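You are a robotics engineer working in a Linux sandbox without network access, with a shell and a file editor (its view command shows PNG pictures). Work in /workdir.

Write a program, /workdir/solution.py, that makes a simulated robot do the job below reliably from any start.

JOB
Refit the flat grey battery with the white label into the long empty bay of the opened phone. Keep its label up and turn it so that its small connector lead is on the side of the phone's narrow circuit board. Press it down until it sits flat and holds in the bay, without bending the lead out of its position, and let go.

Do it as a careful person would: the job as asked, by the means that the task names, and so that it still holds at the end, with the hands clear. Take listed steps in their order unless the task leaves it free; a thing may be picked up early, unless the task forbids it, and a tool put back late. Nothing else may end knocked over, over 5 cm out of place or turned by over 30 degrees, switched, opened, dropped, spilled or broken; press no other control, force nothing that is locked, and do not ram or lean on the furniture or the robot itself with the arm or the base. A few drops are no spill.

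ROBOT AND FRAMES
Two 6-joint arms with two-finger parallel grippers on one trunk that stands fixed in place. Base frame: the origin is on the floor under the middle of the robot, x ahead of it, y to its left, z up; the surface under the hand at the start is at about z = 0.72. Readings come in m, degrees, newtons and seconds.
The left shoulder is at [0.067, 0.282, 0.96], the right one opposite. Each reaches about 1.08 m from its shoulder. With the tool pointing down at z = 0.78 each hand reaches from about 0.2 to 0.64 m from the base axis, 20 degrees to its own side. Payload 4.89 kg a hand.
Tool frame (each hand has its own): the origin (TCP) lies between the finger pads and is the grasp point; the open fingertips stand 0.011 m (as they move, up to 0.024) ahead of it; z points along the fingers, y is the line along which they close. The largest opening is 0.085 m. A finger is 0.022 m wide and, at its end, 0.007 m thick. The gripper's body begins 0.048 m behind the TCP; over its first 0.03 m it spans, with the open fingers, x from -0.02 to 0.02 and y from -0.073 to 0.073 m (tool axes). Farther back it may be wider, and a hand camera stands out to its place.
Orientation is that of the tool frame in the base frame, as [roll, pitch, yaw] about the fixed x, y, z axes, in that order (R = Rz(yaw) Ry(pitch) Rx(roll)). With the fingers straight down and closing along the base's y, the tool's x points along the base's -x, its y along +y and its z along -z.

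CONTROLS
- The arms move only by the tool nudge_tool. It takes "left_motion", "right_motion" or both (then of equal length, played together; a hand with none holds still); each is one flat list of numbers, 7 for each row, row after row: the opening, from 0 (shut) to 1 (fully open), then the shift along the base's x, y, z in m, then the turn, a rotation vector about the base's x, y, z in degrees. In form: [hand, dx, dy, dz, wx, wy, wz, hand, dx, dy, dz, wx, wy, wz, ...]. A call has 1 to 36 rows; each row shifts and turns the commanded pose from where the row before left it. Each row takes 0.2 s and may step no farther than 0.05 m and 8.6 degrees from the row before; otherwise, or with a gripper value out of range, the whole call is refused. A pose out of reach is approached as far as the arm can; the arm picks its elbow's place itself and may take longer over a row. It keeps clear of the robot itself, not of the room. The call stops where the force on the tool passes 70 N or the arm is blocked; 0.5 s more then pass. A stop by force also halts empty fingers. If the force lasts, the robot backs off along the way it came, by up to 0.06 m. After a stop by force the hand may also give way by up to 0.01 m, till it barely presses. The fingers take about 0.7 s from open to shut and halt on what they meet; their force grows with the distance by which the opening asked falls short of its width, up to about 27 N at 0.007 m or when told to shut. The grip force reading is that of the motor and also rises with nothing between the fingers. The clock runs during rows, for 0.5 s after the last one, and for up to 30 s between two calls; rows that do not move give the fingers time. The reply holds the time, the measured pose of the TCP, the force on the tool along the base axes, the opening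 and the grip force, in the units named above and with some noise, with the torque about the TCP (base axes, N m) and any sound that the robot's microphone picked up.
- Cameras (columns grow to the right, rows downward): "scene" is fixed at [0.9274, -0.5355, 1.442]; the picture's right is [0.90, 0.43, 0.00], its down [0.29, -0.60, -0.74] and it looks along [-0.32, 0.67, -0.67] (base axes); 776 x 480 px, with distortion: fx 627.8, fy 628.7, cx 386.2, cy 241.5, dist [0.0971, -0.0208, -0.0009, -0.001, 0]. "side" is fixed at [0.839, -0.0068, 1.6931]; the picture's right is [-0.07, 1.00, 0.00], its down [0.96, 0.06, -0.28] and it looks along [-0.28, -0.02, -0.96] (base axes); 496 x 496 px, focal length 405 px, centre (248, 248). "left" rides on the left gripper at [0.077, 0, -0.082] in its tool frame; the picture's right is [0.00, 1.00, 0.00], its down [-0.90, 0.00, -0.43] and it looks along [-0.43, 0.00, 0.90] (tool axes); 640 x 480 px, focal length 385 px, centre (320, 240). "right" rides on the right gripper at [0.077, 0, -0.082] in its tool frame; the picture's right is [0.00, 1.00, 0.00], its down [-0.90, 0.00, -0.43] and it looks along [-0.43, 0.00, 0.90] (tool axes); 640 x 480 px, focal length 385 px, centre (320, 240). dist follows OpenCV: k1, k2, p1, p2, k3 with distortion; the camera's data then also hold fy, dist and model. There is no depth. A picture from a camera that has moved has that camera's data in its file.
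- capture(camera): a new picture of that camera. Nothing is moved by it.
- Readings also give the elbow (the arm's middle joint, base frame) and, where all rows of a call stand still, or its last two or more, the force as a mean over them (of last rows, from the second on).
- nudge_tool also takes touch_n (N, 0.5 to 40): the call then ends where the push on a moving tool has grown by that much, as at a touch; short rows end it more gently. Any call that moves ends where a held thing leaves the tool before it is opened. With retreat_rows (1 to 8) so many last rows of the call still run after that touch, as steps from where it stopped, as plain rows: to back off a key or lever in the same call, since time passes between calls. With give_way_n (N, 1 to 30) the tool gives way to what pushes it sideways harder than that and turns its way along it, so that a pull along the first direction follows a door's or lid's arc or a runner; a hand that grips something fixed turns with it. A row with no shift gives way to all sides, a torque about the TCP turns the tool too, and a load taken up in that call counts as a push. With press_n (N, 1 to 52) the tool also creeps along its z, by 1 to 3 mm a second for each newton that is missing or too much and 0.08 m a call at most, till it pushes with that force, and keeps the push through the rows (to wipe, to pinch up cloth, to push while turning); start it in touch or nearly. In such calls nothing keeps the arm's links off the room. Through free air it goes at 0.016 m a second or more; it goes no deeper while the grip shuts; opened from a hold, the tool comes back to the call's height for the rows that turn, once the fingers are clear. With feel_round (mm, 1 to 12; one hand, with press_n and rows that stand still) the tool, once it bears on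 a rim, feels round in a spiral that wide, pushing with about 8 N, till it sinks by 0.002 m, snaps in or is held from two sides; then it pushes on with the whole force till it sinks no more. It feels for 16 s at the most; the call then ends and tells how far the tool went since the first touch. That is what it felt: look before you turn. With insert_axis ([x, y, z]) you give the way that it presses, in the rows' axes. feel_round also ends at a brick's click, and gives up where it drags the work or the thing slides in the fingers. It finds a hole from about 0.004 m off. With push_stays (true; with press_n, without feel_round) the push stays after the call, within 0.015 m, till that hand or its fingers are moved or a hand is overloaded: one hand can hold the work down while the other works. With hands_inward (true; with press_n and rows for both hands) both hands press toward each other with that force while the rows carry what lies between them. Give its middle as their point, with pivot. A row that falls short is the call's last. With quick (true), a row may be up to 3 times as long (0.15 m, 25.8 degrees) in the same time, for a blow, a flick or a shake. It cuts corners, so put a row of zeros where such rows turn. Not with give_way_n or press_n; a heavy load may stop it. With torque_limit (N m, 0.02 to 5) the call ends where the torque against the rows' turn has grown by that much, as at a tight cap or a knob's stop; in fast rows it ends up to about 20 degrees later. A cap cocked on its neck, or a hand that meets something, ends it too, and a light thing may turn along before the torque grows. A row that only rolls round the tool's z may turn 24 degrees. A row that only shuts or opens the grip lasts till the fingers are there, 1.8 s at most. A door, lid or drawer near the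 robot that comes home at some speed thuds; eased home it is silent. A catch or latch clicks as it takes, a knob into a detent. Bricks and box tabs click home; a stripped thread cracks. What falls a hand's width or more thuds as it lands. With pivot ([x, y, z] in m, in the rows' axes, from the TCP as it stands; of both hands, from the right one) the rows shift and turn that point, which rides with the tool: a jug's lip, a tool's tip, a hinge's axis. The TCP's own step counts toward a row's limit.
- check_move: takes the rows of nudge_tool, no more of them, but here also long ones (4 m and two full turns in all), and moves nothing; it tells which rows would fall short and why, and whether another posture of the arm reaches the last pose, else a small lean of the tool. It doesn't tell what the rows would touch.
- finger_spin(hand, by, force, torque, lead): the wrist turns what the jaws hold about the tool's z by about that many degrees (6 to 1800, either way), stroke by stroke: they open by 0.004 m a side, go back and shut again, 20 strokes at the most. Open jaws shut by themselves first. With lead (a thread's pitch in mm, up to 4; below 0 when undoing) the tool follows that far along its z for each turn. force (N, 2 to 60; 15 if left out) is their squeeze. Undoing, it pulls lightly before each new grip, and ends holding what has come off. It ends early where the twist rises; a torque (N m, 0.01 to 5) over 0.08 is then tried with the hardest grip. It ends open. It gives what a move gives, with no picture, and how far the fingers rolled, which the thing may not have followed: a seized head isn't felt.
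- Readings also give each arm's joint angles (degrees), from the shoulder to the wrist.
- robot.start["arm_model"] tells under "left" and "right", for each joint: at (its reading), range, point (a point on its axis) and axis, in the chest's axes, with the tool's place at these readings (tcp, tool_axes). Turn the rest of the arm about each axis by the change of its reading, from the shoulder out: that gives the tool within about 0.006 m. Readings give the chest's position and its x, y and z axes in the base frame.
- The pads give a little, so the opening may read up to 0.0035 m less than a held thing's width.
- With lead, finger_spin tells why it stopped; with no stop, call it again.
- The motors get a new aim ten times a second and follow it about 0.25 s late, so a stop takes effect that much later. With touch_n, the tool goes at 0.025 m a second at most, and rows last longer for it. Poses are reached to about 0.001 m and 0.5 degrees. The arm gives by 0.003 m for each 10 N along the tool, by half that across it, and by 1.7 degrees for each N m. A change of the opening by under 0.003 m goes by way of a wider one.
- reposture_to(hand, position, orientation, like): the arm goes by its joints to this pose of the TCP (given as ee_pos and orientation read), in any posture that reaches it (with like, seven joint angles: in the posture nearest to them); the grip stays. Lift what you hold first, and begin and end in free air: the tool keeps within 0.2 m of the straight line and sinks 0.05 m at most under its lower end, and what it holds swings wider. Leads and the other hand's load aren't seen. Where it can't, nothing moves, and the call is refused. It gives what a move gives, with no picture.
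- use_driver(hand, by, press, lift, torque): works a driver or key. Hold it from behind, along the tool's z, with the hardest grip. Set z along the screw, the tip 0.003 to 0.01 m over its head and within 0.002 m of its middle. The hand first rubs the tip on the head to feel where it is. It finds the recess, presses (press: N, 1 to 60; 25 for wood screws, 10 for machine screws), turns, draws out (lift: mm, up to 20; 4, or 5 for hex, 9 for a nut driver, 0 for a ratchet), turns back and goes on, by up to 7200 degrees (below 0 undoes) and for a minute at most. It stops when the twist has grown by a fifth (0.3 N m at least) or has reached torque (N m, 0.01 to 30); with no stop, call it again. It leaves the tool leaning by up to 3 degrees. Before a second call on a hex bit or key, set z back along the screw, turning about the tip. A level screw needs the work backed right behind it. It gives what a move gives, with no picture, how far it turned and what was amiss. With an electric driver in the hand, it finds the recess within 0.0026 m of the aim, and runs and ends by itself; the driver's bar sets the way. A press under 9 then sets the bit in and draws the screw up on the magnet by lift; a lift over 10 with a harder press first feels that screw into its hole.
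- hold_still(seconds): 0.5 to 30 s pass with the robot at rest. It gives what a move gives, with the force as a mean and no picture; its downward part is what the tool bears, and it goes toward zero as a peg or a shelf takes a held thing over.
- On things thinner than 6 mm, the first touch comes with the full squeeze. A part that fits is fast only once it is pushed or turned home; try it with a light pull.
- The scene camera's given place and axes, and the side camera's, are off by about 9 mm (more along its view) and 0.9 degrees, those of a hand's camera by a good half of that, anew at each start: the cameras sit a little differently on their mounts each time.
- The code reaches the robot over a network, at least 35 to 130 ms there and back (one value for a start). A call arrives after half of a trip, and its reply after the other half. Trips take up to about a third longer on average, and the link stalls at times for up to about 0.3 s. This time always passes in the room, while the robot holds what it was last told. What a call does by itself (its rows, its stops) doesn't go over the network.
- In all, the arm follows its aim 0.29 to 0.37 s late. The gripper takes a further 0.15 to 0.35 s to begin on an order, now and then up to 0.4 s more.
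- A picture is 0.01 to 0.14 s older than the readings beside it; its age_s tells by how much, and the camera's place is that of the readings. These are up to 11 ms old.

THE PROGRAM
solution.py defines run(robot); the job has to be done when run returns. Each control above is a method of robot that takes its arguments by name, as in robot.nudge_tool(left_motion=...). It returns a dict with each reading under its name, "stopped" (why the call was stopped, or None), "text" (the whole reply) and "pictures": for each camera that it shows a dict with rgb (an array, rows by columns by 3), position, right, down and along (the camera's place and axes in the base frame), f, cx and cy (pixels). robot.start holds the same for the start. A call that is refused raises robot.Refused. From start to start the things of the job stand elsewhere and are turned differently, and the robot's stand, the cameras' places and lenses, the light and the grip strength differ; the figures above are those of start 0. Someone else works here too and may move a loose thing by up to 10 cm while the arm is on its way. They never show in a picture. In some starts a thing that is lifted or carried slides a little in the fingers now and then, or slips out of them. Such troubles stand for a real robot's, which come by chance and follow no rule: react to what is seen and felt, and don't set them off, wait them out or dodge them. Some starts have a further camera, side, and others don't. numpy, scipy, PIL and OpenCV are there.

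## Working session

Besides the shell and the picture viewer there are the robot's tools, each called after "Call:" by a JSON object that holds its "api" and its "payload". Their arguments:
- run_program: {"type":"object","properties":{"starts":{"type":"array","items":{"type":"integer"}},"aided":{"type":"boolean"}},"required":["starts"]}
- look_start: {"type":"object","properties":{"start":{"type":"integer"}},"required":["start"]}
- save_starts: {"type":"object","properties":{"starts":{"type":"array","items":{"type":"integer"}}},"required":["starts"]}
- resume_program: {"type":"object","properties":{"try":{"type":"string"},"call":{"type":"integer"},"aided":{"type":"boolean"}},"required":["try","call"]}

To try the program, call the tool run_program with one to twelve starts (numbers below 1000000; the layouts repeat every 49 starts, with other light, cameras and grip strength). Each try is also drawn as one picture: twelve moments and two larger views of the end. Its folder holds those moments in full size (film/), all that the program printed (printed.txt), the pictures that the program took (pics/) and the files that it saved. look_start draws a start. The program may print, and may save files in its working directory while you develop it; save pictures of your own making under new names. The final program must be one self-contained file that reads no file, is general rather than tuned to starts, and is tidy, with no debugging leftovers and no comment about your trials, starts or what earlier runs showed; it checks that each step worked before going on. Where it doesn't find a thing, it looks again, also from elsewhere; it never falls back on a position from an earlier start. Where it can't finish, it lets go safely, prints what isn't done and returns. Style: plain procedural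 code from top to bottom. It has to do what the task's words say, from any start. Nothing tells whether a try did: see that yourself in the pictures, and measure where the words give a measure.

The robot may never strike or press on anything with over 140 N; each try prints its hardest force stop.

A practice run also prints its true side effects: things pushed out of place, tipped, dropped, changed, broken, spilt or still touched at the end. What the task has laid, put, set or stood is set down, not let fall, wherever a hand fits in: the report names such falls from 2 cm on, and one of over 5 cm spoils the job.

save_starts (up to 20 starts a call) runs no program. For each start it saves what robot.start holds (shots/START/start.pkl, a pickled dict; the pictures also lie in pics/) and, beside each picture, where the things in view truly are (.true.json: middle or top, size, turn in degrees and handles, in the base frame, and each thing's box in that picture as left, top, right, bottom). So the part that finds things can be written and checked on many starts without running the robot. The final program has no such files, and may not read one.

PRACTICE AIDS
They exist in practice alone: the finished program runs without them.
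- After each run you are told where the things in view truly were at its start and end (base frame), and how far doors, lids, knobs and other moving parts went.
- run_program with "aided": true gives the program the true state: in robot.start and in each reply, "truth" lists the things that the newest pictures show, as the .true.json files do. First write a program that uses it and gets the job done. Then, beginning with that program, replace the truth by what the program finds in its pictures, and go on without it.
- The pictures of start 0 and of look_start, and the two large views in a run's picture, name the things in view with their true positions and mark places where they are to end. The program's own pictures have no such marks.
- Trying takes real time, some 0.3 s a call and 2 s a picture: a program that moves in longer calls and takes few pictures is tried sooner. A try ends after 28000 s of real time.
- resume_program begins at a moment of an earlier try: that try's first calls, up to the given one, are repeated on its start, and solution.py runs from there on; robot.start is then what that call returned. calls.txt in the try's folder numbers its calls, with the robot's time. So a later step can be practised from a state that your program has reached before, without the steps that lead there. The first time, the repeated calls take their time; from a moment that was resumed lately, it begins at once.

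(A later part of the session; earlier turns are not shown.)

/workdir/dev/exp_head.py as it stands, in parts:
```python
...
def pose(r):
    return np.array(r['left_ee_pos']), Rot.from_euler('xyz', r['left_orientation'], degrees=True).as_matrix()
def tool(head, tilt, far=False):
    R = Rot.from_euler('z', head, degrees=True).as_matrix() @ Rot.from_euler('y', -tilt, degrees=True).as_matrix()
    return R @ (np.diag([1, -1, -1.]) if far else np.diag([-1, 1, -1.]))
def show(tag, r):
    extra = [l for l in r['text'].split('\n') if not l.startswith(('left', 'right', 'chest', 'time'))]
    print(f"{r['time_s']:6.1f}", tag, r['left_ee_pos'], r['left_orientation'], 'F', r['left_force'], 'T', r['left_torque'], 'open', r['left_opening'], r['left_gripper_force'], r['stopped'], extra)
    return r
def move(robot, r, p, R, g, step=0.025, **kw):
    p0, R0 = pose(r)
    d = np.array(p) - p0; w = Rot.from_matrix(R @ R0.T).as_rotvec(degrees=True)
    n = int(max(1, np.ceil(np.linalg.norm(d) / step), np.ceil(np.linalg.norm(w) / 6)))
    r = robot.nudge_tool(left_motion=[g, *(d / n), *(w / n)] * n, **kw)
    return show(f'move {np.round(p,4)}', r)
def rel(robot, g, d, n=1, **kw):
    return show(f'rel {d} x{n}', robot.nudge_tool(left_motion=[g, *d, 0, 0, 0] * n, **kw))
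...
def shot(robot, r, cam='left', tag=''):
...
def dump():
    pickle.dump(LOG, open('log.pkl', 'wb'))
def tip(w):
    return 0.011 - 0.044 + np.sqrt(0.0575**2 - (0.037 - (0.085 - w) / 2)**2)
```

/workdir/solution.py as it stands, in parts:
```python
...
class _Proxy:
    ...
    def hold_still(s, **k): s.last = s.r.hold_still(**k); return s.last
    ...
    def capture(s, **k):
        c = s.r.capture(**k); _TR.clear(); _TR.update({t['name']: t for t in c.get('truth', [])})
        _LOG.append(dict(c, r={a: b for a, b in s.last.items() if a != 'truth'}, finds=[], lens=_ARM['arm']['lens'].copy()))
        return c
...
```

```bash
cd /workdir; cut -c1-230 runs/014_start1/trace.txt | head -120; cat runs/014_start1/calls.txt | head -70 | cut -c1-150
```

```text
  1.5 d [0.  0.  1.6]  -> [625.9 273.9 959.5] [0.0, 180.0] F [-0.6, -0.2, -0.4] o 0.0852  
  3.8 d [   4.1 -253.9    0.5]  -> [629.5  20.7 960.7] [0.0, 180.0] F [-0.5, -0.9, -0.2] o 0.0852  
   #0 B 0.81/0.40 [822.1 -26.5 714. ] yaw -88.8 sl 0.9  (1.6s)
  8.0 d [ 90.4  -0.6 -40.5]  -> [720.4  19.  919.9] [14.9, -180.0] F [0.9, -0.5, 0.2] o 0.0852  
   #1 B 0.74/0.51 [825.8 -27.2 714.1] yaw -89.7 sl 0.4 err [ 5.8  2.8 -5.9] 0.3 (1.7s)
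   #1 P 0.80/0.22 [975.9 -14.3 709.3] yaw 177.1 sl 0.1 err [ 10.9   2.7 -10.7] 0.1 (1.9s)
   lane -26.1
   spot [700.3 -26.1 720. ]
   misfit [-153.9   -8.9] -93.21 deg, worst 238.90, dz 4.7, slant 0.5
   tilt 26
   tilt 0
 16.1 d [ 105.5  -46.1 -121.4]  -> [825.1 -25.5 801. ] [0.0, -180.0] F [0.6, 0.9, 1.4] o 0.0001  
   #2 B 0.81/0.51 [824.9 -27.2 711.6] yaw -89.8 sl 0.1 err [ 4.9  2.8 -8.4] 0.2 (0.3s)
 18.7 d [ -0.7  -0.8 -34.3]  -> [824.2 -26.7 766.2] [0.0, -180.0] F [0.3, 0.2, -0.4] o 0.0001  
 23.6 d [  0.   0. -26.] {'touch_n': 2.5} -> [824.7 -27.  747.4] [0.0, -180.0] F [0.0, -0.2, 1.0] o 0.0001 stopped in row 21 (left hand): TOUCH b 
 26.9 d [-124.6    1.     0. ] {'press_n': 4} -> [701.1 -24.7 747.3] [0.2, 180.0] F [1.9, 0.3, 4.9] o 0.0001  
 28.8 d [ 0.  0. 60.]  -> [699.5 -24.8 805.7] [0.0, -180.0] F [1.0, 0.8, 0.7] o 0.0001  
   #3 B 0.97/0.45 [701.4 -25.4 712.2] yaw -89.7 sl 0.5 err [ 4.4  2.6 -7.8] 0.3 (0.2s)
 34.4 d [  1.9   0.6 -12.8]  -> [701.6 -25.9 791.8] [26.0, -89.5] F [0.4, 0.3, -0.7] o 0.0557  
   #4 B 1.00/0.34 [694.2 -20.7 714.9] yaw -89.8 sl 0.2 err [-2.8  7.3 -5.1] 0.2 (0.3s)
   lens [-2.6 -0.6 -8.9]
 37.0 d [ -4.7  -4.9 -29.1]  -> [696.1 -31.  762.4] [26.4, -89.9] F [0.8, -0.8, 0.0] o 0.0557  
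   #5 B 1.00/0.25 [696.9 -28.1 720. ] yaw -89.8 sl 0.1 err [-0.1 -0.1 -0. ] 0.2 (0.2s)
 39.4 d [ 0.9  0.1 -9.9]  -> [696.7 -30.5 752.8] [25.7, -90.0] F [0.4, 0.2, 0.4] o 0.0557  
 43.2 d [  0.   0. -16.] {'touch_n': 2.5} -> [698.  -30.5 742.5] [25.6, -90.0] F [0.2, -0.9, 0.5] o 0.0557 stopped in row 15 (left hand): TOUCH b 
 44.2 d [0.  0.  1.6]  -> [697.6 -29.9 744.5] [25.6, -90.0] F [0.0, 0.2, 0.7] o 0.0557  
 46.1 d [0. 0. 0.]  -> [697.7 -30.  744.6] [25.6, -89.9] F [0.4, -0.3, 0.5] o 0.0465  
 47.2 d [ 0.  0. 15.]  -> [696.7 -30.1 759.5] [25.6, -89.9] F [0.6, 0.2, -0.1] o 0.0465  
   #6 B 0.81/0.28 [696.4 -28.4 734.3] yaw -89.8 sl 0.2 err [-0.6 -0.4  0.3] 0.2 (0.3s)
 51.1 d [-1.7  3.7  0.3]  -> [697.3 -29.3 760.2] [25.6, -131.1] F [0.3, 0.6, 0.0] o 0.0392 stopped in row 9 (left hand): the held thing left the tool; th 
Setback: the battery slipped out of the fingers
 52.5 d [0. 0. 0.]  -> [697.3 -29.6 760.1] [25.6, -131.1] F [1.0, -0.1, -0.6] o 0.0564  
 54.6 d [ 0.  0. 60.]  -> [695.8 -29.4 820.5] [25.6, -131.1] F [-0.2, -0.2, -0.3] o 0.0564  
 57.3 d [-65.8  49.4 139.5]  -> [630.7  19.6 959.5] [0.3, -179.9] F [0.2, -0.1, 0.6] o 0.0564  
 58.8 d [0. 0. 0.]  -> [630.7  19.5 959.4] [0.3, -179.8] F [0.2, -0.6, 1.1] o 0.0852  
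   #7 B 0.97/0.56 [703.5 -29.9 720.9] yaw -122.9 sl 1.6 err [-0.5  0.1  0.9] 0.1 (1.4s)
 62.9 d [ 89.3   0.5 -39.4]  -> [722.4  20.1 919.6] [14.7, -179.9] F [-0.6, -0.9, 0.7] o 0.0852  
   #8 B 0.98/0.55 [704.2 -30.6 720.3] yaw -123.0 sl 1.1 err [ 0.2 -0.6  0.3] -0.0 (1.4s)
   #8 P 0.73/0.33 [970.2 -17.2 715.3] yaw 177.0 sl 0.1 err [ 5.2 -0.2 -4.7] 0.0 (1.7s)
   lane -29.0
   spot [698.9 -29.  720. ]
   misfit [-269.6  -15.5] -59.95 deg, worst 318.94, dz 5.4, slant 0.9
   tilt 26
   tilt 0
 70.2 d [ -18.2  -50.9 -114.9]  -> [702.4 -30.9 804.7] [-0.3, 179.9] F [-0.5, -1.3, -0.6] o 0.0002  
   #9 B 1.00/0.37 [704.1 -30.1 720. ] yaw -123.2 sl 0.4 err [ 0.1 -0.1  0. ] -0.2 (0.2s)
 74.6 d [  2.1   1.4 -12.1]  -> [704.8 -29.8 793.6] [26.2, -123.1] F [0.2, -0.4, 1.6] o 0.0559  
   #10 B 1.00/0.19 [703.9 -30.3 720. ] yaw -123.3 sl 0.2 err [-0.1 -0.3  0. ] -0.3 (0.2s)
   lens [-2.9 -0.6 -8.8]
 77.2 d [ -2.1  -2.9 -30.7]  -> [702.2 -33.1 763.1] [26.2, -123.2] F [0.2, 0.6, 0.1] o 0.0559  
   #11 B 1.00/0.22 [704.6 -30.2 720.2] yaw -123.3 sl 0.3 err [ 0.6 -0.2  0.2] -0.3 (0.2s)
 79.6 d [  0.8   0.6 -10.6]  -> [703.4 -32.  752.3] [26.0, -123.5] F [-0.6, 0.4, -0.4] o 0.0559  
 83.1 d [  0.   0. -16.] {'touch_n': 2.5} -> [703.6 -32.2 742.6] [26.0, -123.6] F [-0.1, 0.8, 0.6] o 0.0559 stopped in row 14 (left hand): TOUCH b 
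 84.0 d [0.  0.  1.6]  -> [703.4 -31.9 744.6] [26.0, -123.5] F [0.7, 0.5, 0.0] o 0.0559  
 86.2 d [0. 0. 0.]  -> [703.4 -32.  744.9] [26.0, -123.5] F [-0.2, -0.6, 0.0] o 0.0468  
 87.3 d [ 0.  0. 15.]  -> [703.3 -32.2 759.3] [26.0, -123.5] F [-0.5, -0.2, -0.6] o 0.0468  
   #12 B 1.00/0.24 [705.  -30.1 734.1] yaw -123.3 sl 0.2 err [ 1.  -0.1  0.1] -0.3 (0.2s)
 91.5 d [-2.6  3.4  0.8]  -> [699.6 -29.3 761.4] [26.1, -180.0] F [-0.4, 0.6, -1.4] o 0.0468  
 92.9 d [262.    0.5  -1.5]  -> [747.7 -29.2 762.7] [25.8, 179.6] F [-1.0, 0.4, 0.2] o 0.0391 stopped in row 5 (left hand): the held thing left the tool; th 
Setback: the battery slipped out of the fingers
 94.2 d [0. 0. 0.]  -> [748.  -28.8 762.3] [25.7, 179.6] F [0.8, 0.5, -0.4] o 0.0557  
 96.4 d [ 0.  0. 60.]  -> [747.1 -27.9 821.8] [25.7, 179.6] F [0.8, -0.1, -0.3] o 0.0557  
 98.3 d [-117.1   47.9  138.2]  -> [631.3  19.1 959.7] [0.3, -179.9] F [-1.1, -0.1, -0.2] o 0.0557  
 99.6 d [0. 0. 0.]  -> [631.7  19.  960.2] [0.2, -179.9] F [-0.1, -0.8, -0.1] o 0.0853  
   #13 B 0.94/0.53 [731.8 -21.5 724.2] yaw 178.8 sl 0.9 err [-2.2  0.5  4.2] -0.2 (1.4s)
103.6 d [ 88.3   1.  -40.2]  -> [718.6  20.1 920.4] [14.8, -180.0] F [-0.3, 0.1, -0.1] o 0.0853  
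   #14 B 0.93/0.56 [733.9 -21.7 722. ] yaw 178.7 sl 1.0 err [-0.1  0.3  2. ] -0.3 (1.5s)
   #14 P 0.75/0.22 [969.8 -17.  715.3] yaw 177.1 sl 0.3 err [ 4.8 -0.  -4.7] 0.1 (1.7s)
   lane -28.8
   spot [698.8 -28.8 720. ]
   misfit [-240.1   -5.2] -1.66 deg, worst 240.78, dz 7.1, slant 0.9
   tilt 26
   tilt 0
111.4 d [  14.5  -41.  -114. ]  -> [733.2 -21.5 805.9] [-0.1, -179.9] F [0.1, 0.3, 0.7] o 0.0  
   #15 B 1.00/0.00 [734.8 -21.9 720.4] yaw 178.9 sl 0.9 err [0.8 0.1 0.4] -0.1 (0.2s)
114.0 d [  1.6  -0.5 -39.8]  -> [733.  -21.3 766.1] [-0.2, -179.9] F [-0.3, 0.1, 0.7] o 0.0  
118.9 d [  0.   0. -26.] {'touch_n': 2.5} -> [735.  -21.7 747.6] [-0.1, -179.9] F [1.0, 0.7, 0.3] o 0.0 stopped in row 22 (left hand): TOUCH b 
120.5 d [-36.  -7.   0.] {'press_n': 4} -> [699.9 -28.4 747.3] [0.0, -179.9] F [1.5, -0.9, 4.7] o 0.0  
122.4 d [ 0.  0. 60.]  -> [698.4 -27.5 805.1] [-0.1, -179.9] F [0.3, 0.6, -0.6] o 0.0  
   #16 B 1.00/0.00 [700.  -28.4 720.5] yaw 178.9 sl 0.5 err [-0.   0.6  0.5] -0.1 (0.2s)
125.5 d [  2.5  -0.6 -11.5]  -> [701.8 -29.1 794.5] [26.0, 178.8] F [-0.3, -1.5, -0.5] o 0.0564  
   #17 B 1.00/0.25 [700.3 -28.6 720.1] yaw 178.7 sl 0.2 err [0.3 0.4 0.1] -0.3 (0.3s)
   lens [-3.4 -0.  -8.1]
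128.2 d [ -3.3  -0.1 -31.5]  -> [698.4 -28.7 762.6] [26.2, 178.5] F [-0.1, 0.9, -1.0] o 0.0564  
   #18 B 0.99/0.16 [701.4 -29.  719.9] yaw 178.7 sl 0.2 err [ 1.4  0.  -0.1] -0.3 (0.2s)
130.6 d [  0.1  -0.1 -10.3]  -> [698.8 -29.1 752.8] [25.9, 178.8] F [-0.7, 0.2, 0.2] o 0.0564  
133.9 d [  0.   0. -16.] {'touch_n': 2.5} -> [699.  -29.7 742.3] [25.9, 178.8] F [0.0, 0.8, 0.8] o 0.0564 stopped in row 14 (left hand): TOUCH b 
134.9 d [0.  0.  1.6]  -> [699.1 -29.7 743.7] [25.9, 178.8] F [-0.3, -0.6, -0.2] o 0.0564  
136.8 d [0. 0. 0.]  -> [699.  -29.6 744.6] [25.9, 178.8] F [-1.0, -0.2, 2.5] o 0.0466  
137.9 d [ 0.  0. 15.]  -> [698.7 -29.6 759.8] [25.9, 178.8] F [0.5, -0.2, -0.6] o 0.0466  
   #19 B 0.99/0.29 [701.4 -29.9 734.8] yaw 178.7 sl 0.2 err [ 1.4  0.1 -0.2] -0.3 (0.3s)
140.4 d [-2.6  0.9 -0.4]  -> [696.9 -28.9 759.8] [25.9, 179.8] F [1.0, -0.1, -0.9] o 0.0466  
142.3 d [264.4   0.2  -0.2]  -> [785.  -28.7 758.9] [25.8, -179.9] F [0.3, 0.0, -0.7] o 0.0392 stopped in row 7 (left hand): the held thing left the tool; th 
Setback: the battery slipped out of the fingers
143.4 d [0. 0. 0.]  -> [785.  -29.  759.6] [25.8, -179.9] F [-0.1, 0.0, -0.7] o 0.0561  
145.5 d [ 0.  0. 60.]  -> [785.3 -29.1 818.4] [25.8, -179.9] F [-0.1, 0.3, 0.2] o 0.0561  
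147.7 d [-155.3   49.1  141.6]  -> [629.7  19.  961.2] [0.2, -180.0] F [-0.4, 0.0, 0.2] o 0.0561  
149.2 d [0. 0. 0.]  -> [629.8  18.7 961.7] [0.1, -180.0] F [0.5, 0.2, 0.1] o 0.0852  
   #20 B 0.78/0.38 [768.1 -22.5 724. ] yaw 179.7 sl 1.3 err [-2.9  0.5  4. ] -0.3 (1.4s)
153.2 d [ 90.2   1.3 -41.7]  -> [719.8  19.9 918.7] [14.6, -180.0] F [-0.4, -0.4, 0.3] o 0.0852  
   #21 B 0.83/0.41 [771.3 -23.5 721.1] yaw 179.6 sl 1.3 err [ 0.3 -0.5  1.1] -0.4 (1.4s)
   #21 P 0.76/0.20 [971.  -17.9 715. ] yaw 177.0 sl 0.3 err [ 6.  -0.9 -5. ] 0.0 (1.7s)
   lane -29.7
   spot [698.5 -29.7 720. ]
   misfit [-203.8   -4.3] -2.59 deg, worst 204.95, dz 6.5, slant 1.2
   tilt 26
   tilt 0
160.5 d [  51.8  -43.1 -113.4]  -> [770.6 -21.1 806.4] [-0.1, 180.0] F [-0.4, -0.9, 0.9] o 0.0  
   #22 B 1.00/0.00 [772.1 -23.3 720.2] yaw 179.8 sl 0.6 err [ 1.1 -0.3  0.2] -0.2 (0.2s)
163.1 d [  1.5  -2.4 -40.3]  -> [772.  -24.1 766. ] [0.0, 180.0] F [-0.1, -0.1, -0.7] o 0.0  
167.8 d [  0.   0. -26.] {'touch_n': 2.5} -> [773.1 -24.6 747.6] [0.0, 180.0] F [0.5, -0.4, -0.1] o 0.0 stopped in row 20 (left hand): TOUCH b 
170.1 d [-73.6  -6.4   0. ] {'press_n': 4} -> [700.6 -32.3 747.5] [0.1, -180.0] F [2.1, 0.3, 3.1] o 0.0  
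172.2 d [ 0.  0. 60.]  -> [699.8 -30.6 805.6] [-0.1, -180.0] F [0.2, -0.3, -0.4] o 0.0  
   #23 B 0.98/0.00 [702.  -30.4 720. ] yaw 179.8 sl 0.6 err [ 1.  -0.4  0. ] -0.2 (0.2s)
175.4 d [  3.4   0.3 -12.7]  -> [703.7 -29.9 793.1] [26.0, 180.0] F [-0.1, 0.6, -0.5] o 0.0564  
   #24 B 1.00/0.25 [702.2 -30.7 719.8] yaw 179.7 sl 0.3 err [ 1.2 -0.7 -0.2] -0.3 (0.2s)
   lens [-3.4  0.3 -7.9]
178.0 d [ -3.8  -0.7 -30. ]  -> [700.  -30.7 763.4] [26.3, 179.3] F [0.4, -0.9, 1.1] o 0.0564  
   #25 B 0.98/0.29 [702.7 -30.4 720.1] yaw 179.7 sl 0.4 err [ 1.7 -0.4  0.1] -0.3 (0.3s)
180.4 d [ -0.2   0.5 -10.4]  -> [699.6 -30.2 752.6] [25.9, -180.0] F [0.2, -0.3, 0.2] o 0.0564  
1 1.5 s nudge_tool
2 3.8 s nudge_tool
3 5.0 s hold_still
4 5.1 s capture
5 8.0 s nudge_tool
6 9.1 s hold_still
7 9.3 s capture
8 13.0 s check_move
9 13.1 s check_move
10 13.2 s check_move
11 13.4 s check_move
12 13.5 s check_move
13 13.6 s check_move
14 13.7 s check_move
15 13.8 s check_move
16 13.9 s check_move
17 16.1 s nudge_tool
18 17.2 s hold_still
19 17.3 s capture
20 18.7 s nudge_tool
21 23.6 s nudge_tool
22 26.9 s nudge_tool
23 28.8 s nudge_tool
24 29.9 s hold_still
25 30.1 s capture
26 34.4 s nudge_tool
27 35.5 s hold_still
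28 35.6 s capture
29 37.0 s nudge_tool
30 38.1 s hold_still
31 38.2 s capture
32 39.4 s nudge_tool
33 43.2 s nudge_tool
34 44.2 s nudge_tool
35 46.1 s nudge_tool
36 47.2 s nudge_tool
37 48.3 s hold_still
38 48.4 s capture
39 51.1 s nudge_tool
40 52.5 s nudge_tool
41 54.6 s nudge_tool
42 57.3 s nudge_tool
43 58.8 s nudge_tool
44 60.0 s hold_still
45 60.1 s capture
46 62.9 s nudge_tool
47 64.0 s hold_still
48 64.1 s capture
49 67.3 s check_move
50 67.5 s check_move
51 67.6 s check_move
52 67.7 s check_move
53 67.8 s check_move
54 68.0 s check_move
55 68.1 s check_move
56 68.2 s check_move
57 68.3 s check_move
58 70.2 s nudge_tool
59 71.3 s hold_still
60 71.5 s capture
61 74.6 s nudge_tool
62 75.7 s hold_still
63 75.8 s capture
64 77.2 s nudge_tool
65 78.3 s hold_still
66 78.4 s capture
67 79.6 s nudge_tool
68 83.1 s nudge_tool
69 84.0 s nudge_tool
70 86.2 s nudge_tool
```

View /workdir/runs/014_start1/film.png

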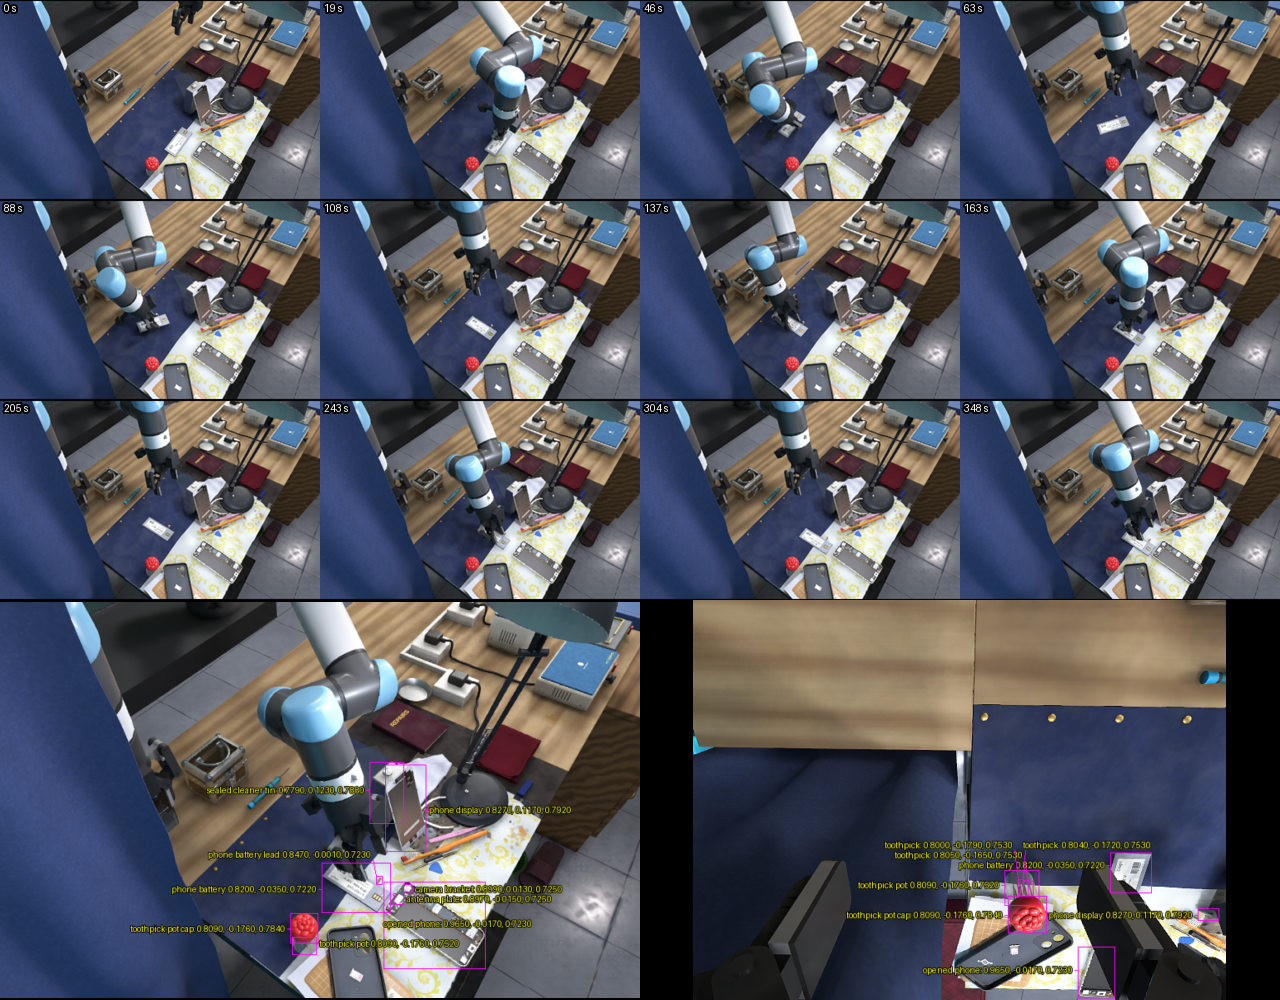

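```bash
cd /workdir; grep -n -B3 "left the tool" runs/014_start{1,2,38}/trace.txt | cut -c1-170 | grep -v "#" | head -70
cat dev/exp_head.py - > solution.py <<'EOF'
def run(robot):
    r = robot.start
    g = 0.056/0.085
    r = rel(robot, g, (0,0,0.0016))
    g = 0.039/0.085
    r = rel(robot, g, (0,0,0))
    r = rel(robot, g, (0,0,0.0075), 2)
    for i in range(10):
        r = show('hold', robot.hold_still(seconds=2))
        if i % 3 == 0: shot(robot, r)
        if r['left_opening'] < 0.043: break
    p, R = pose(r)
    for k in range(4):
        r = move(robot, r, p + (0.1 * ((k+1) % 2), 0, 0), R, g, step=0.02)
        if r['left_opening'] < 0.043: break
    shot(robot, r)
    dump()
EOF
```

```text
runs/014_start1/trace.txt-27- 46.1 d [0. 0. 0.]  -> [697.7 -30.  744.6] [25.6, -89.9] F [0.4, -0.3, 0.5] o 0.0465  
runs/014_start1/trace.txt-28- 47.2 d [ 0.  0. 15.]  -> [696.7 -30.1 759.5] [25.6, -89.9] F [0.6, 0.2, -0.1] o 0.0465  
runs/014_start1/trace.txt:30: 51.1 d [-1.7  3.7  0.3]  -> [697.3 -29.3 760.2] [25.6, -131.1] F [0.3, 0.6, 0.0] o 0.0392 stopped in row 9 (left hand): the held thing left 
--
runs/014_start1/trace.txt-56- 87.3 d [ 0.  0. 15.]  -> [703.3 -32.2 759.3] [26.0, -123.5] F [-0.5, -0.2, -0.6] o 0.0468  
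runs/014_start1/trace.txt-58- 91.5 d [-2.6  3.4  0.8]  -> [699.6 -29.3 761.4] [26.1, -180.0] F [-0.4, 0.6, -1.4] o 0.0468  
runs/014_start1/trace.txt:59: 92.9 d [262.    0.5  -1.5]  -> [747.7 -29.2 762.7] [25.8, 179.6] F [-1.0, 0.4, 0.2] o 0.0391 stopped in row 5 (left hand): the held thing le
--
runs/014_start1/trace.txt-90-137.9 d [ 0.  0. 15.]  -> [698.7 -29.6 759.8] [25.9, 178.8] F [0.5, -0.2, -0.6] o 0.0466  
runs/014_start1/trace.txt-92-140.4 d [-2.6  0.9 -0.4]  -> [696.9 -28.9 759.8] [25.9, 179.8] F [1.0, -0.1, -0.9] o 0.0466  
runs/014_start1/trace.txt:93:142.3 d [264.4   0.2  -0.2]  -> [785.  -28.7 758.9] [25.8, -179.9] F [0.3, 0.0, -0.7] o 0.0392 stopped in row 7 (left hand): the held thing l
--
runs/014_start1/trace.txt-124-187.9 d [ 0.  0. 15.]  -> [699.2 -30.4 759. ] [25.9, 179.9] F [-0.6, 0.0, -0.8] o 0.047  
runs/014_start1/trace.txt-126-190.3 d [-4.3  1.   0.2]  -> [694.7 -29.9 758.4] [25.9, -179.5] F [-0.8, 0.1, 0.0] o 0.047  
runs/014_start1/trace.txt:127:192.3 d [266.1   0.5   0.8]  -> [794.2 -30.8 761.5] [25.6, -179.6] F [-0.4, -1.0, 0.2] o 0.0391 stopped in row 7 (left hand): the held thing
--
runs/014_start1/trace.txt-158-238.3 d [ 0.  0. 15.]  -> [696.6 -31.1 758.7] [26.1, -179.6] F [-0.6, -0.2, -1.2] o 0.0467  
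runs/014_start1/trace.txt-160-240.8 d [-1.9  1.4  0.7]  -> [694.2 -29.9 759.6] [26.1, -179.6] F [0.1, 0.3, -0.6] o 0.0467  
runs/014_start1/trace.txt:161:242.9 d [269.3   0.1  -0.2]  -> [807.  -27.6 759.6] [25.7, 179.9] F [0.9, 0.5, -0.5] o 0.0388 stopped in row 8 (left hand): the held thing l
--
runs/014_start1/trace.txt-192-288.7 d [ 0.  0. 15.]  -> [695.1 -31.9 758.5] [25.6, 179.2] F [-0.1, 0.0, -0.2] o 0.0468  
runs/014_start1/trace.txt-194-291.1 d [-3.   3.   0.9]  -> [692.8 -28.4 759.8] [25.6, -179.8] F [-0.6, -0.7, -0.8] o 0.0468  
runs/014_start1/trace.txt:195:293.4 d [269.   -0.4  -0.1]  -> [823.4 -28.3 761.6] [25.4, -179.9] F [0.8, 0.6, 0.0] o 0.0392 stopped in row 9 (left hand): the held thing l
--
runs/014_start1/trace.txt-226-339.9 d [ 0.  0. 15.]  -> [697.2 -29.4 758.2] [25.9, -180.0] F [-0.1, -0.6, 0.0] o 0.0467  
runs/014_start1/trace.txt-228-342.3 d [-2.7 -0.   0.7]  -> [694.9 -29.8 759.6] [25.9, -180.0] F [0.1, 0.9, -0.4] o 0.0467  
runs/014_start1/trace.txt:229:344.7 d [267.7   0.4   0. ]  -> [833.7 -30.1 760.8] [25.7, 179.9] F [-0.1, -0.5, 1.1] o 0.0397 stopped in row 9 (left hand): the held thing 
--
runs/014_start2/trace.txt-25- 41.7 d [  0.   0. -16.] {'touch_n': 2.5} -> [614.6 -22.4 741.5] [11.7, -89.7] F [-0.6, -0.2, 0.0] o 0.0561 stopped in row 13 (left hand): TO
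runs/014_start2/trace.txt-26- 42.7 d [0.  0.  1.6]  -> [614.7 -22.2 743.7] [11.7, -89.7] F [-0.4, 0.8, 0.6] o 0.0561  
runs/014_start2/trace.txt-27- 44.1 d [0. 0. 0.]  -> [614.8 -22.2 743.9] [11.7, -89.7] F [-0.7, -0.1, 2.2] o 0.0469  
runs/014_start2/trace.txt:28: 46.2 d [ 0.  0. 15.]  -> [614.2 -22.3 759. ] [11.6, -89.7] F [-0.4, 0.4, -0.8] o 0.0396 stopped in row 2 (left hand): the held thing left th
--
runs/014_start38/trace.txt-28- 47.0 d [ 0.  0. 15.]  -> [704.9  69.5 759.3] [21.6, -90.0] F [0.0, 0.4, -0.3] o 0.047  
runs/014_start38/trace.txt-30- 52.6 d [-1.6 -3.6  0.1]  -> [703.3  65.9 759.2] [21.8, 179.8] F [0.1, -1.2, 0.2] o 0.047  
runs/014_start38/trace.txt:31: 55.3 d [237.  -0.   0.]  -> [873.1  67.1 759.5] [21.5, 179.7] F [-0.6, -0.3, -1.0] o 0.0392 stopped in row 11 (left hand): the held thing l
--
runs/014_start38/trace.txt-62-102.0 d [ 0.  0. 15.]  -> [703.1  69.3 758.3] [22.5, -179.9] F [-0.6, 1.2, -0.2] o 0.0468  
runs/014_start38/trace.txt-64-104.6 d [-0.6 -0.7  1. ]  -> [702.5  68.1 758.9] [22.5, -179.9] F [0.6, 0.5, -1.0] o 0.0468  
runs/014_start38/trace.txt:65:106.8 d [241.8   0.5   0.2]  -> [820.9  67.6 760.9] [22.2, 179.7] F [-0.7, -1.0, 0.5] o 0.039 stopped in row 9 (left hand): the held thing l
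--
runs/014_start38/trace.txt-96-152.1 d [ 0.  0. 15.]  -> [702.   70.9 759.1] [22.1, -179.8] F [-0.9, -0.5, 0.8] o 0.0469  
runs/014_start38/trace.txt-98-154.6 d [-1.1 -2.3  0.1]  -> [701.5  68.2 759. ] [22.1, -179.8] F [0.5, 0.6, -0.9] o 0.0469  
runs/014_start38/trace.txt:99:156.5 d [243.1   0.4   0.2]  -> [790.3  66.2 760. ] [21.9, -179.8] F [-0.2, -0.7, -0.9] o 0.0386 stopped in row 7 (left hand): the held thin
--
runs/014_start38/trace.txt-137-   misfit [3.  0.5] 0.10 deg, worst 3.05, dz 14.8, slant 0.3
runs/014_start38/trace.txt-138-212.1 d [-2.9 -0.8 -3.1]  -> [950.3  27.4 755.7] [22.0, -173.0] F [0.1, 0.1, -0.1] o 0.047  
runs/014_start38/trace.txt-139-   misfit [ 0.3 -0.2] -0.40 deg, worst 0.61, dz 11.5, slant 0.3
runs/014_start38/trace.txt:140:213.5 d [-0.3  0.2 -3.8] {'touch_n': 2.5} -> [950.   27.8 752.9] [22.0, -173.0] F [-0.2, -0.2, -0.1] o 0.0391 stopped in row 2 (left hand):
```

Call:
{"api": "resume_program", "payload": {"try": "014_start1", "call": 33, "aided": true}}

```text
start 1: the program ran to its end; ended at 76 s after 19 calls; force stops 0; side effects: none; picture: runs/015_start1/film.png
truly, at the start (base frame, m): opened phone middle [0.965, -0.017, 0.723], turned 177.0 degrees; navy curtain middle [0.674, -0.432, 1.033], its own corners [[0.654, -0.6, 0.153], [0.684, -0.259, 0.154], [0.687, -0.255, 1.91], [0.669, -0.6, 1.91]], 2% lying open; alcohol bottle cap middle [0.45, -0.15, 0.822], turned 90.0 degrees; plastic spudger middle [0.55, 0.25, 0.723], turned 90.0 degrees; glass screen guard middle [0.702, 0.221, 0.72], turned 142.0 degrees; repair book cover middle [0.695, 0.388, 0.734], turned to -0.0 degrees (shut 0.0, open 180.0); lamp lower arm middle [0.889, 0.258, 0.942], turned to -0.0 degrees (shut -15.0, open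 35.0); repair book middle [0.695, 0.388, 0.727], turned 86.0 degrees; sealed cleaner tin middle [0.779, 0.123, 0.788], turned 83.0 degrees; white wiping rag middle [0.793, 0.263, 0.724], its own corners [[0.793, 0.164, 0.721], [0.729, 0.256, 0.721], [0.796, 0.357, 0.721], [0.731, 0.271, 0.723]], 58% lying open; alcohol bottle middle [0.45, -0.15, 0.766], turned 90.0 degrees; toothpick pot cap middle [0.809, -0.176, 0.784], turned 90.0 degrees; phone display middle [0.827, 0.117, 0.792], turned 173.0 degrees; lamp swivel middle [0.868, 0.288, 0.767], turned to -0.0 degrees (shut -70.0, open 70.0); toothpick middle [0.8, -0.179, 0.753], turned 90.0 degrees; toothpick pot middle [0.809, -0.176, 0.752], turned 90.0 degrees
truly, at the end (base frame, m): opened phone middle [0.965, -0.017, 0.723], turned 177.0 degrees; phone battery middle [0.785, -0.029, 0.722], turned -89.0 degrees; phone battery lead middle [0.751, -0.003, 0.723], turned to -0.0 degrees (shut 0.0, open 95.0); board screw middle [0.892, -0.038, 0.724], turned 177.0 degrees; antenna plate middle [0.897, -0.015, 0.725], turned 177.0 degrees; board screw middle [0.902, -0.041, 0.724], turned 177.0 degrees; camera bracket middle [0.899, 0.013, 0.725], turned 177.0 degrees; rear camera module middle [0.903, 0.012, 0.723], turned 177.0 degrees; toothpick middle [0.805, -0.165, 0.753], turned 90.0 degrees; toothpick pot middle [0.809, -0.176, 0.752], turned 90.0 degrees; toothpick pot cap middle [0.809, -0.176, 0.784], turned 90.0 degrees; phone display middle [0.827, 0.117, 0.792], turned 173.0 degrees; sealed cleaner tin middle [0.779, 0.123, 0.788], turned 83.0 degrees; opening pick middle [0.922, 0.083, 0.72], turned 78.0 degrees; steel probe middle [0.912, 0.095, 0.722], turned 60.0 degrees; black mini screwdriver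 middle [0.918, 0.116, 0.724], turned 58.0 degrees
truly, parts that move: repair book cover turns from 0 (shut) to 180 (open) degrees: -0 at the start, -0 to -0 on the way, -0 at the end; lamp lower arm turns from -15 (shut) to 35 (open) degrees: -0 at the start, -0 to -0 on the way, -0 at the end; lamp swivel turns from -70 (shut) to 70 (open) degrees: -0 at the start, -0 to -0 on the way, -0 at the end; parts case handle turns from 0 (shut) to 178 (open) degrees: -0 at the start, -0 to -0 on the way, -0 at the end; parts case latch turns from 0 (shut) to 80 (open) degrees: 0 at the start, 0 to 0 on the way, 0 at the end; parts case lid turns from 0 (shut) to 100 (open) degrees: -0 at the start, -0 to -0 on the way, -0 at the end; driver swivel cap turns from 0 (shut) to 360 (open) degrees: 0 at the start, 0 to 0 on the way, 0 at the end; phone battery lead turns from 0 (shut) to 95 (open) degrees: -0 at the start, -0 to -0 on the way, -0 at the end
 [-0.5, 0.0, 0.2] T [-0.01, -0.04, 0.01] open 0.0471 23.0 None []
  57.8 hold [0.697, -0.0303, 0.7592] [-180.0, 25.6, -89.9] F [0.2, -0.2, -0.5] T [0.0, -0.01, -0.02] open 0.0471 22.8 None []
   shot 1  [('phone battery', [0.697, -0.029, 0.736], -90.0, 0, None, [0.735, 0.738]), ('opened phone', [0.965, -0.017, 0.723], 177.0, 0, None, [0.72, 0.727]), ('phone battery lead', [0.663, -0.002, 0.737], None, None, -0.0, None)]
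      cam in tool [ 77.   -0.5 -81.9] [-0.4317 -0.0004  0.902 ] 0.046
  60.5 hold [0.697, -0.0304, 0.7592] [-180.0, 25.6, -89.9] F [0.0, 0.9, 0.0] T [-0.02, -0.03, 0.0] open 0.0471 23.3 None []
  63.2 hold [0.697, -0.0303, 0.7592] [-180.0, 25.6, -89.9] F [-0.1, 0.4, -0.3] T [0.0, 0.02, 0.0] open 0.0471 23.7 None []
  65.8 hold [0.697, -0.0303, 0.7592] [-180.0, 25.6, -89.9] F [0.8, 1.0, -0.6] T [0.01, 0.01, 0.02] open 0.0471 23.6 None []
   shot 2  [('phone battery', [0.697, -0.029, 0.736], -90.0, 0, None, [0.735, 0.738]), ('opened phone', [0.965, -0.017, 0.723], 177.0, 0, None, [0.72, 0.727]), ('phone battery lead', [0.663, -0.002, 0.737], None, None, -0.0, None)]
      cam in tool [ 77.   -0.5 -81.9] [-0.4317 -0.0004  0.902 ] 0.05
  68.5 hold [0.697, -0.0304, 0.7592] [-180.0, 25.6, -89.9] F [-0.5, 0.1, -1.3] T [-0.03, 0.02, 0.02] open 0.0471 24.0 None []
  71.1 hold [0.697, -0.0303, 0.7592] [-180.0, 25.6, -89.9] F [0.6, 0.5, 0.0] T [-0.01, 0.01, -0.01] open 0.0471 24.0 None []
  73.8 hold [0.697, -0.0303, 0.7592] [-180.0, 25.6, -89.9] F [-0.6, -0.3, -0.5] T [-0.01, 0.02, -0.03] open 0.0471 23.2 None []
   shot 3  [('phone battery', [0.697, -0.029, 0.736], -90.0, 0, None, [0.735, 0.738]), ('opened phone', [0.965, -0.017, 0.723], 177.0, 0, None, [0.72, 0.727]), ('phone battery lead', [0.663, -0.002, 0.737], None, None, -0.0, None)]
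      cam in tool [ 77.   -0.5 -81.9] [-0.4317 -0.0004  0.902 ] 0.02
  75.8 move [ 0.797  -0.0303  0.7592] [0.7939, -0.0303, 0.76] [-180.0, 25.4, -89.9] F [-0.3, -0.9, -0.1] T [-0.01, 0.02, -0.01] open 0.039 0.2 stopped in row 5 (left hand): the held thing left the tool; the commanded pose is now the measured one ['stopped in row 5 (left hand): the held thing left the tool; the commanded pose is now the measured one']
   shot 4  [('phone battery', [0.785, -0.029, 0.722], -89.0, 0, None, [0.72, 0.724]), ('opened phone', [0.965, -0.017, 0.723], 177.0, 0, None, [0.72, 0.727]), ('phone battery lead', [0.751, -0.003, 0.723], None, None, -0.0, None)]
      cam in tool [ 76.6  -0.7 -82.4] [-0.431  -0.0012  0.9024] 0.027
```

```bash
cd /workdir; cat > dev/exp_grip.py <<'EOF'
import io, contextlib
def quiet(f, *a, **k):
    with contextlib.redirect_stdout(io.StringIO()): return f(*a, **k)
def truth(robot):
    return {t['name']: t for t in robot.capture(camera='left').get('truth', [])}.get('phone battery')
def ft(R, w): return R @ (0.011 if R[2,0] < -0.05 else 0, 0, tip(w))
def trial(robot, r, tilt, grip, step, rise=0.0016, n=8, amp=0.1, back=0.004, y0=-0.03, x0=0.70):
    g = 0.056/0.085
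    p, R = pose(r)
    r = quiet(move, robot, r, p + (0,0,0.04), R, g)
    b = truth(robot)
    if b is None:
        r = quiet(move, robot, r, (0.68, -0.02, 0.9), tool(0, 0), g); b = truth(robot)
    head = (b['yaw'] + 90) % 180 - 90
    if abs(abs(head) - 90) < 30: head = -abs(head) if head < 0 else head - 180
    R = tool(head, tilt); c = np.array(b['centre']); c[2] = 0.72
    c -= back * np.array([np.cos(np.radians(head)), np.sin(np.radians(head)), 0])
    r = quiet(move, robot, r, c + (0,0,0.03) - ft(R, 0.056), R, g)
    r = quiet(move, robot, r, c + (0,0,0.006) - ft(R, 0.056), R, g)
    r = quiet(rel, robot, g, (0,0,-0.001), 12, touch_n=2.5)
    if rise: r = quiet(rel, robot, g, (0,0,rise))
    g = grip/0.085
    r = quiet(rel, robot, g, (0,0,0)); o = r['left_opening'], r['left_gripper_force'], r['left_force'][2]
    z0 = pose(r)[0][2]
    r = quiet(rel, robot, g, (0,0,0.0075), 2)
    R = tool(0, tilt); t0 = r['time_s']; ops = [r['left_opening']]
    ok = not r['stopped']
    if ok:
        r = quiet(move, robot, r, (x0 - amp/2, y0, z0 + 0.015), R, g, step=step); ok = not r['stopped']; ops.append(r['left_opening'])
    k = 0
    while ok and k < n:
        k += 1
        r = quiet(move, robot, r, (x0 + amp/2 * (1 if k % 2 else -1), y0, z0 + 0.015), R, g, step=step); ok = not r['stopped']; ops.append(r['left_opening'])
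    print('tilt', tilt, 'grip', grip, 'step', step, 'rise', rise, 'closed', o, 'HELD' if ok else 'SLIP', 'moves', k, 't %.1f' % (r['time_s'] - t0), ops, (r['stopped'] or '')[:18])
    if ok:
        b = truth(robot); print('     ', b['centre'], b['tilt'], b['foot_top_z'], r['left_ee_pos'])
        r = quiet(move, robot, r, (x0, y0, z0 + 0.001), R, g)
    r = quiet(rel, robot, 0.056/0.085, (0,0,0))
    return r
EOF
cat dev/exp_head.py dev/exp_grip.py - > solution.py <<'EOF'
def run(robot):
    r = robot.start
    r = trial(robot, r, 0, 0.039, 0.02)
    r = trial(robot, r, 12, 0.039, 0.02)
    r = trial(robot, r, 26, 0.039, 0.02)
    r = trial(robot, r, 26, 0.039, 0.005, n=4)
    r = trial(robot, r, 26, 0.043, 0.02)
    r = trial(robot, r, 26, 0.0, 0.02)
    r = trial(robot, r, 26, 0.039, 0.02, rise=0)
EOF
```

```text
(no output)
```

Call:
{"api": "resume_program", "payload": {"try": "014_start1", "call": 33, "aided": true}}

```text
start 1: the program ran to its end; ended at 196 s after 94 calls; force stops 0; side effects: none; picture: runs/016_start1/film.png
truly, at the start (base frame, m): opened phone middle [0.965, -0.017, 0.723], turned 177.0 degrees; navy curtain middle [0.674, -0.432, 1.033], its own corners [[0.654, -0.6, 0.153], [0.684, -0.259, 0.154], [0.687, -0.255, 1.91], [0.669, -0.6, 1.91]], 2% lying open; alcohol bottle cap middle [0.45, -0.15, 0.822], turned 90.0 degrees; plastic spudger middle [0.55, 0.25, 0.723], turned 90.0 degrees; glass screen guard middle [0.702, 0.221, 0.72], turned 142.0 degrees; repair book cover middle [0.695, 0.388, 0.734], turned to -0.0 degrees (shut 0.0, open 180.0); lamp lower arm middle [0.889, 0.258, 0.942], turned to -0.0 degrees (shut -15.0, open 35.0); repair book middle [0.695, 0.388, 0.727], turned 86.0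 degrees; sealed cleaner tin middle [0.779, 0.123, 0.788], turned 83.0 degrees; white wiping rag middle [0.793, 0.263, 0.724], its own corners [[0.793, 0.164, 0.721], [0.729, 0.256, 0.721], [0.796, 0.357, 0.721], [0.731, 0.271, 0.723]], 58% lying open; alcohol bottle middle [0.45, -0.15, 0.766], turned 90.0 degrees; toothpick pot cap middle [0.809, -0.176, 0.784], turned 90.0 degrees; phone display middle [0.827, 0.117, 0.792], turned 173.0 degrees; lamp swivel middle [0.868, 0.288, 0.767], turned to -0.0 degrees (shut -70.0, open 70.0); toothpick middle [0.8, -0.179, 0.753], turned 90.0 degrees; toothpick pot middle [0.809, -0.176, 0.752], turned 90.0 degrees
truly, at the end (base frame, m): opened phone middle [0.965, -0.017, 0.723], turned 177.0 degrees; phone battery middle [0.752, -0.025, 0.722], turned 0.0 degrees; phone battery lead middle [0.725, -0.058, 0.723], turned to -0.0 degrees (shut 0.0, open 95.0); toothpick middle [0.805, -0.165, 0.753], turned 90.0 degrees; toothpick middle [0.804, -0.172, 0.753], turned 90.0 degrees; antenna plate middle [0.897, -0.015, 0.725], turned 177.0 degrees; toothpick middle [0.809, -0.173, 0.753], turned 90.0 degrees; toothpick middle [0.818, -0.169, 0.753], turned 90.0 degrees; sealed cleaner tin middle [0.779, 0.123, 0.788], turned 83.0 degrees; toothpick middle [0.8, -0.179, 0.753], turned 90.0 degrees; toothpick pot middle [0.809, -0.176, 0.752], turned 90.0 degrees; camera bracket middle [0.899, 0.013, 0.725], turned 177.0 degrees; toothpick pot cap middle [0.809, -0.176, 0.784], turned 90.0 degrees; toothpick middle [0.806, -0.18, 0.753], turned 90.0 degrees; toothpick middle [0.819, -0.177, 0.753], turned 90.0 degrees; toothpick middle [0.819, -0.182, 0.753], turned 90.0 degrees
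truly, parts that move: repair book cover turns from 0 (shut) to 180 (open) degrees: -0 at the start, -0 to -0 on the way, -0 at the end; lamp lower arm turns from -15 (shut) to 35 (open) degrees: -0 at the start, -0 to -0 on the way, -0 at the end; lamp swivel turns from -70 (shut) to 70 (open) degrees: -0 at the start, -0 to -0 on the way, -0 at the end; phone battery lead turns from 0 (shut) to 95 (open) degrees: -0 at the start, -0 to -0 on the way, -0 at the end; driver swivel cap turns from 0 (shut) to 360 (open) degrees: 0 at the start, 0 to 0 on the way, 0 at the end; parts case latch turns from 0 (shut) to 80 (open) degrees: 0 at the start, 0 to 0 on the way, 0 at the end; parts case handle turns from 0 (shut) to 178 (open) degrees: -0 at the start, -0 to -0 on the way, -0 at the end; parts case lid turns from 0 (shut) to 100 (open) degrees: -0 at the start, -0 to -0 on the way, -0 at the end
tilt 0 grip 0.039 step 0.02 rise 0.0016 closed (0.0467, 23.4, 0.1) SLIP moves 4 t 11.2 [0.0467, 0.0467, 0.0467, 0.0467, 0.0467, 0.0391] stopped in row 5 (
tilt 12 grip 0.039 step 0.02 rise 0.0016 closed (0.0468, 23.0, 0.3) SLIP moves 5 t 10.6 [0.0468, 0.0468, 0.0468, 0.0468, 0.0468, 0.0468, 0.0394] stopped in row 5 (
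tilt 26 grip 0.039 step 0.02 rise 0.0016 closed (0.0466, 23.3, 0.4) SLIP moves 0 t 0.0 [0.039] stopped in row 2 (
tilt 26 grip 0.039 step 0.005 rise 0.0016 closed (0.0466, 23.7, -0.3) HELD moves 4 t 21.5 [0.0466, 0.0466, 0.0466, 0.0466, 0.0466, 0.0466] 
      [0.653, -0.03, 0.734] 3 [0.73, 0.739] [0.65, -0.03, 0.7589]
tilt 26 grip 0.043 step 0.02 rise 0.0016 closed (0.0468, 9.3, 0.1) SLIP moves 1 t 3.3 [0.0468, 0.0468, 0.0424] stopped in row 5 (
tilt 26 grip 0.0 step 0.02 rise 0.0016 closed (0.0468, 24.1, -1.0) SLIP moves 3 t 6.8 [0.0468, 0.0468, 0.0468, 0.0468, 0.0] stopped in row 6 (
tilt 26 grip 0.039 step 0.02 rise 0 closed (0.0469, 23.2, 3.8) SLIP moves 7 t 14.7 [0.0469, 0.0469, 0.0469, 0.0469, 0.0469, 0.0469, 0.0469, 0.0469, 0.0385] stopped in row 5 (
```

```bash
cd /workdir; grep -n "touch_n\|tilt\|spot" runs/014_start3/trace.txt | cut -c1-150 | head -8; sed -n 20,34p runs/014_start3/calls.txt | tr '\n' ';'
```

```text
8:   spot [615.1  24.7 720. ]
10:   tilt 12
11:   tilt 0
15: 22.5 d [  0.   0. -26.] {'touch_n': 2.5} -> [724.4  23.5 747.4] [0.1, 180.0] F [-0.7, 0.7, 0.0] o 0.0002 stopped in row 22 (left hand): TOUCH b 
25: 40.9 d [  0.   0. -16.] {'touch_n': 2.5} -> [611.7  24.1 741.5] [11.7, -90.3] F [0.1, -0.3, 0.4] o 0.0559 stopped in row 15 (left hand): TOUCH b 
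43: 61.8 d [-0.7 -0.6 -3.6] {'touch_n': 2.5} -> [874.7   2.4 752. ] [11.9, 164.8] F [0.0, -0.6, -0.4] o 0.0469  
49:   tilt 12
56: 74.2 d [  0.   0. -16.] {'touch_n': 2.5} -> [878.5   1.1 751.6] [11.9, 164.8] F [-0.1, -0.2, 0.4] o 0.0 stopped in row 13 (left hand): TOUCH b 
20 33.7 s hold_still;21 33.8 s capture;22 35.1 s nudge_tool;23 36.2 s hold_still;24 36.2 s capture;25 37.4 s nudge_tool;26 40.9 s nudge_tool;27 41.8 s nudge_tool;28 43.8 s nudge_tool;29 44.9 s nudge_tool;30 46.0 s hold_still;31 46.1 s capture;32 50.0 s nudge_tool;33 53.3 s nudge_tool;34 54.5 s nudge_tool;
```

```bash
cd /workdir; cat dev/exp_head.py dev/exp_grip.py - > solution.py <<'EOF'
def run(robot):
    r = robot.start
    k = dict(x0=0.64, y0=0.025)
    r = trial(robot, r, 0, 0.039, 0.02, **k)
    r = trial(robot, r, 12, 0.039, 0.02, **k)
    r = trial(robot, r, 26, 0.039, 0.02, **k)
    r = trial(robot, r, 26, 0.039, 0.04, **k)
    r = trial(robot, r, 26, 0.043, 0.02, **k)
    r = trial(robot, r, 26, 0.0, 0.02, **k)
EOF
```

```text
(no output)
```

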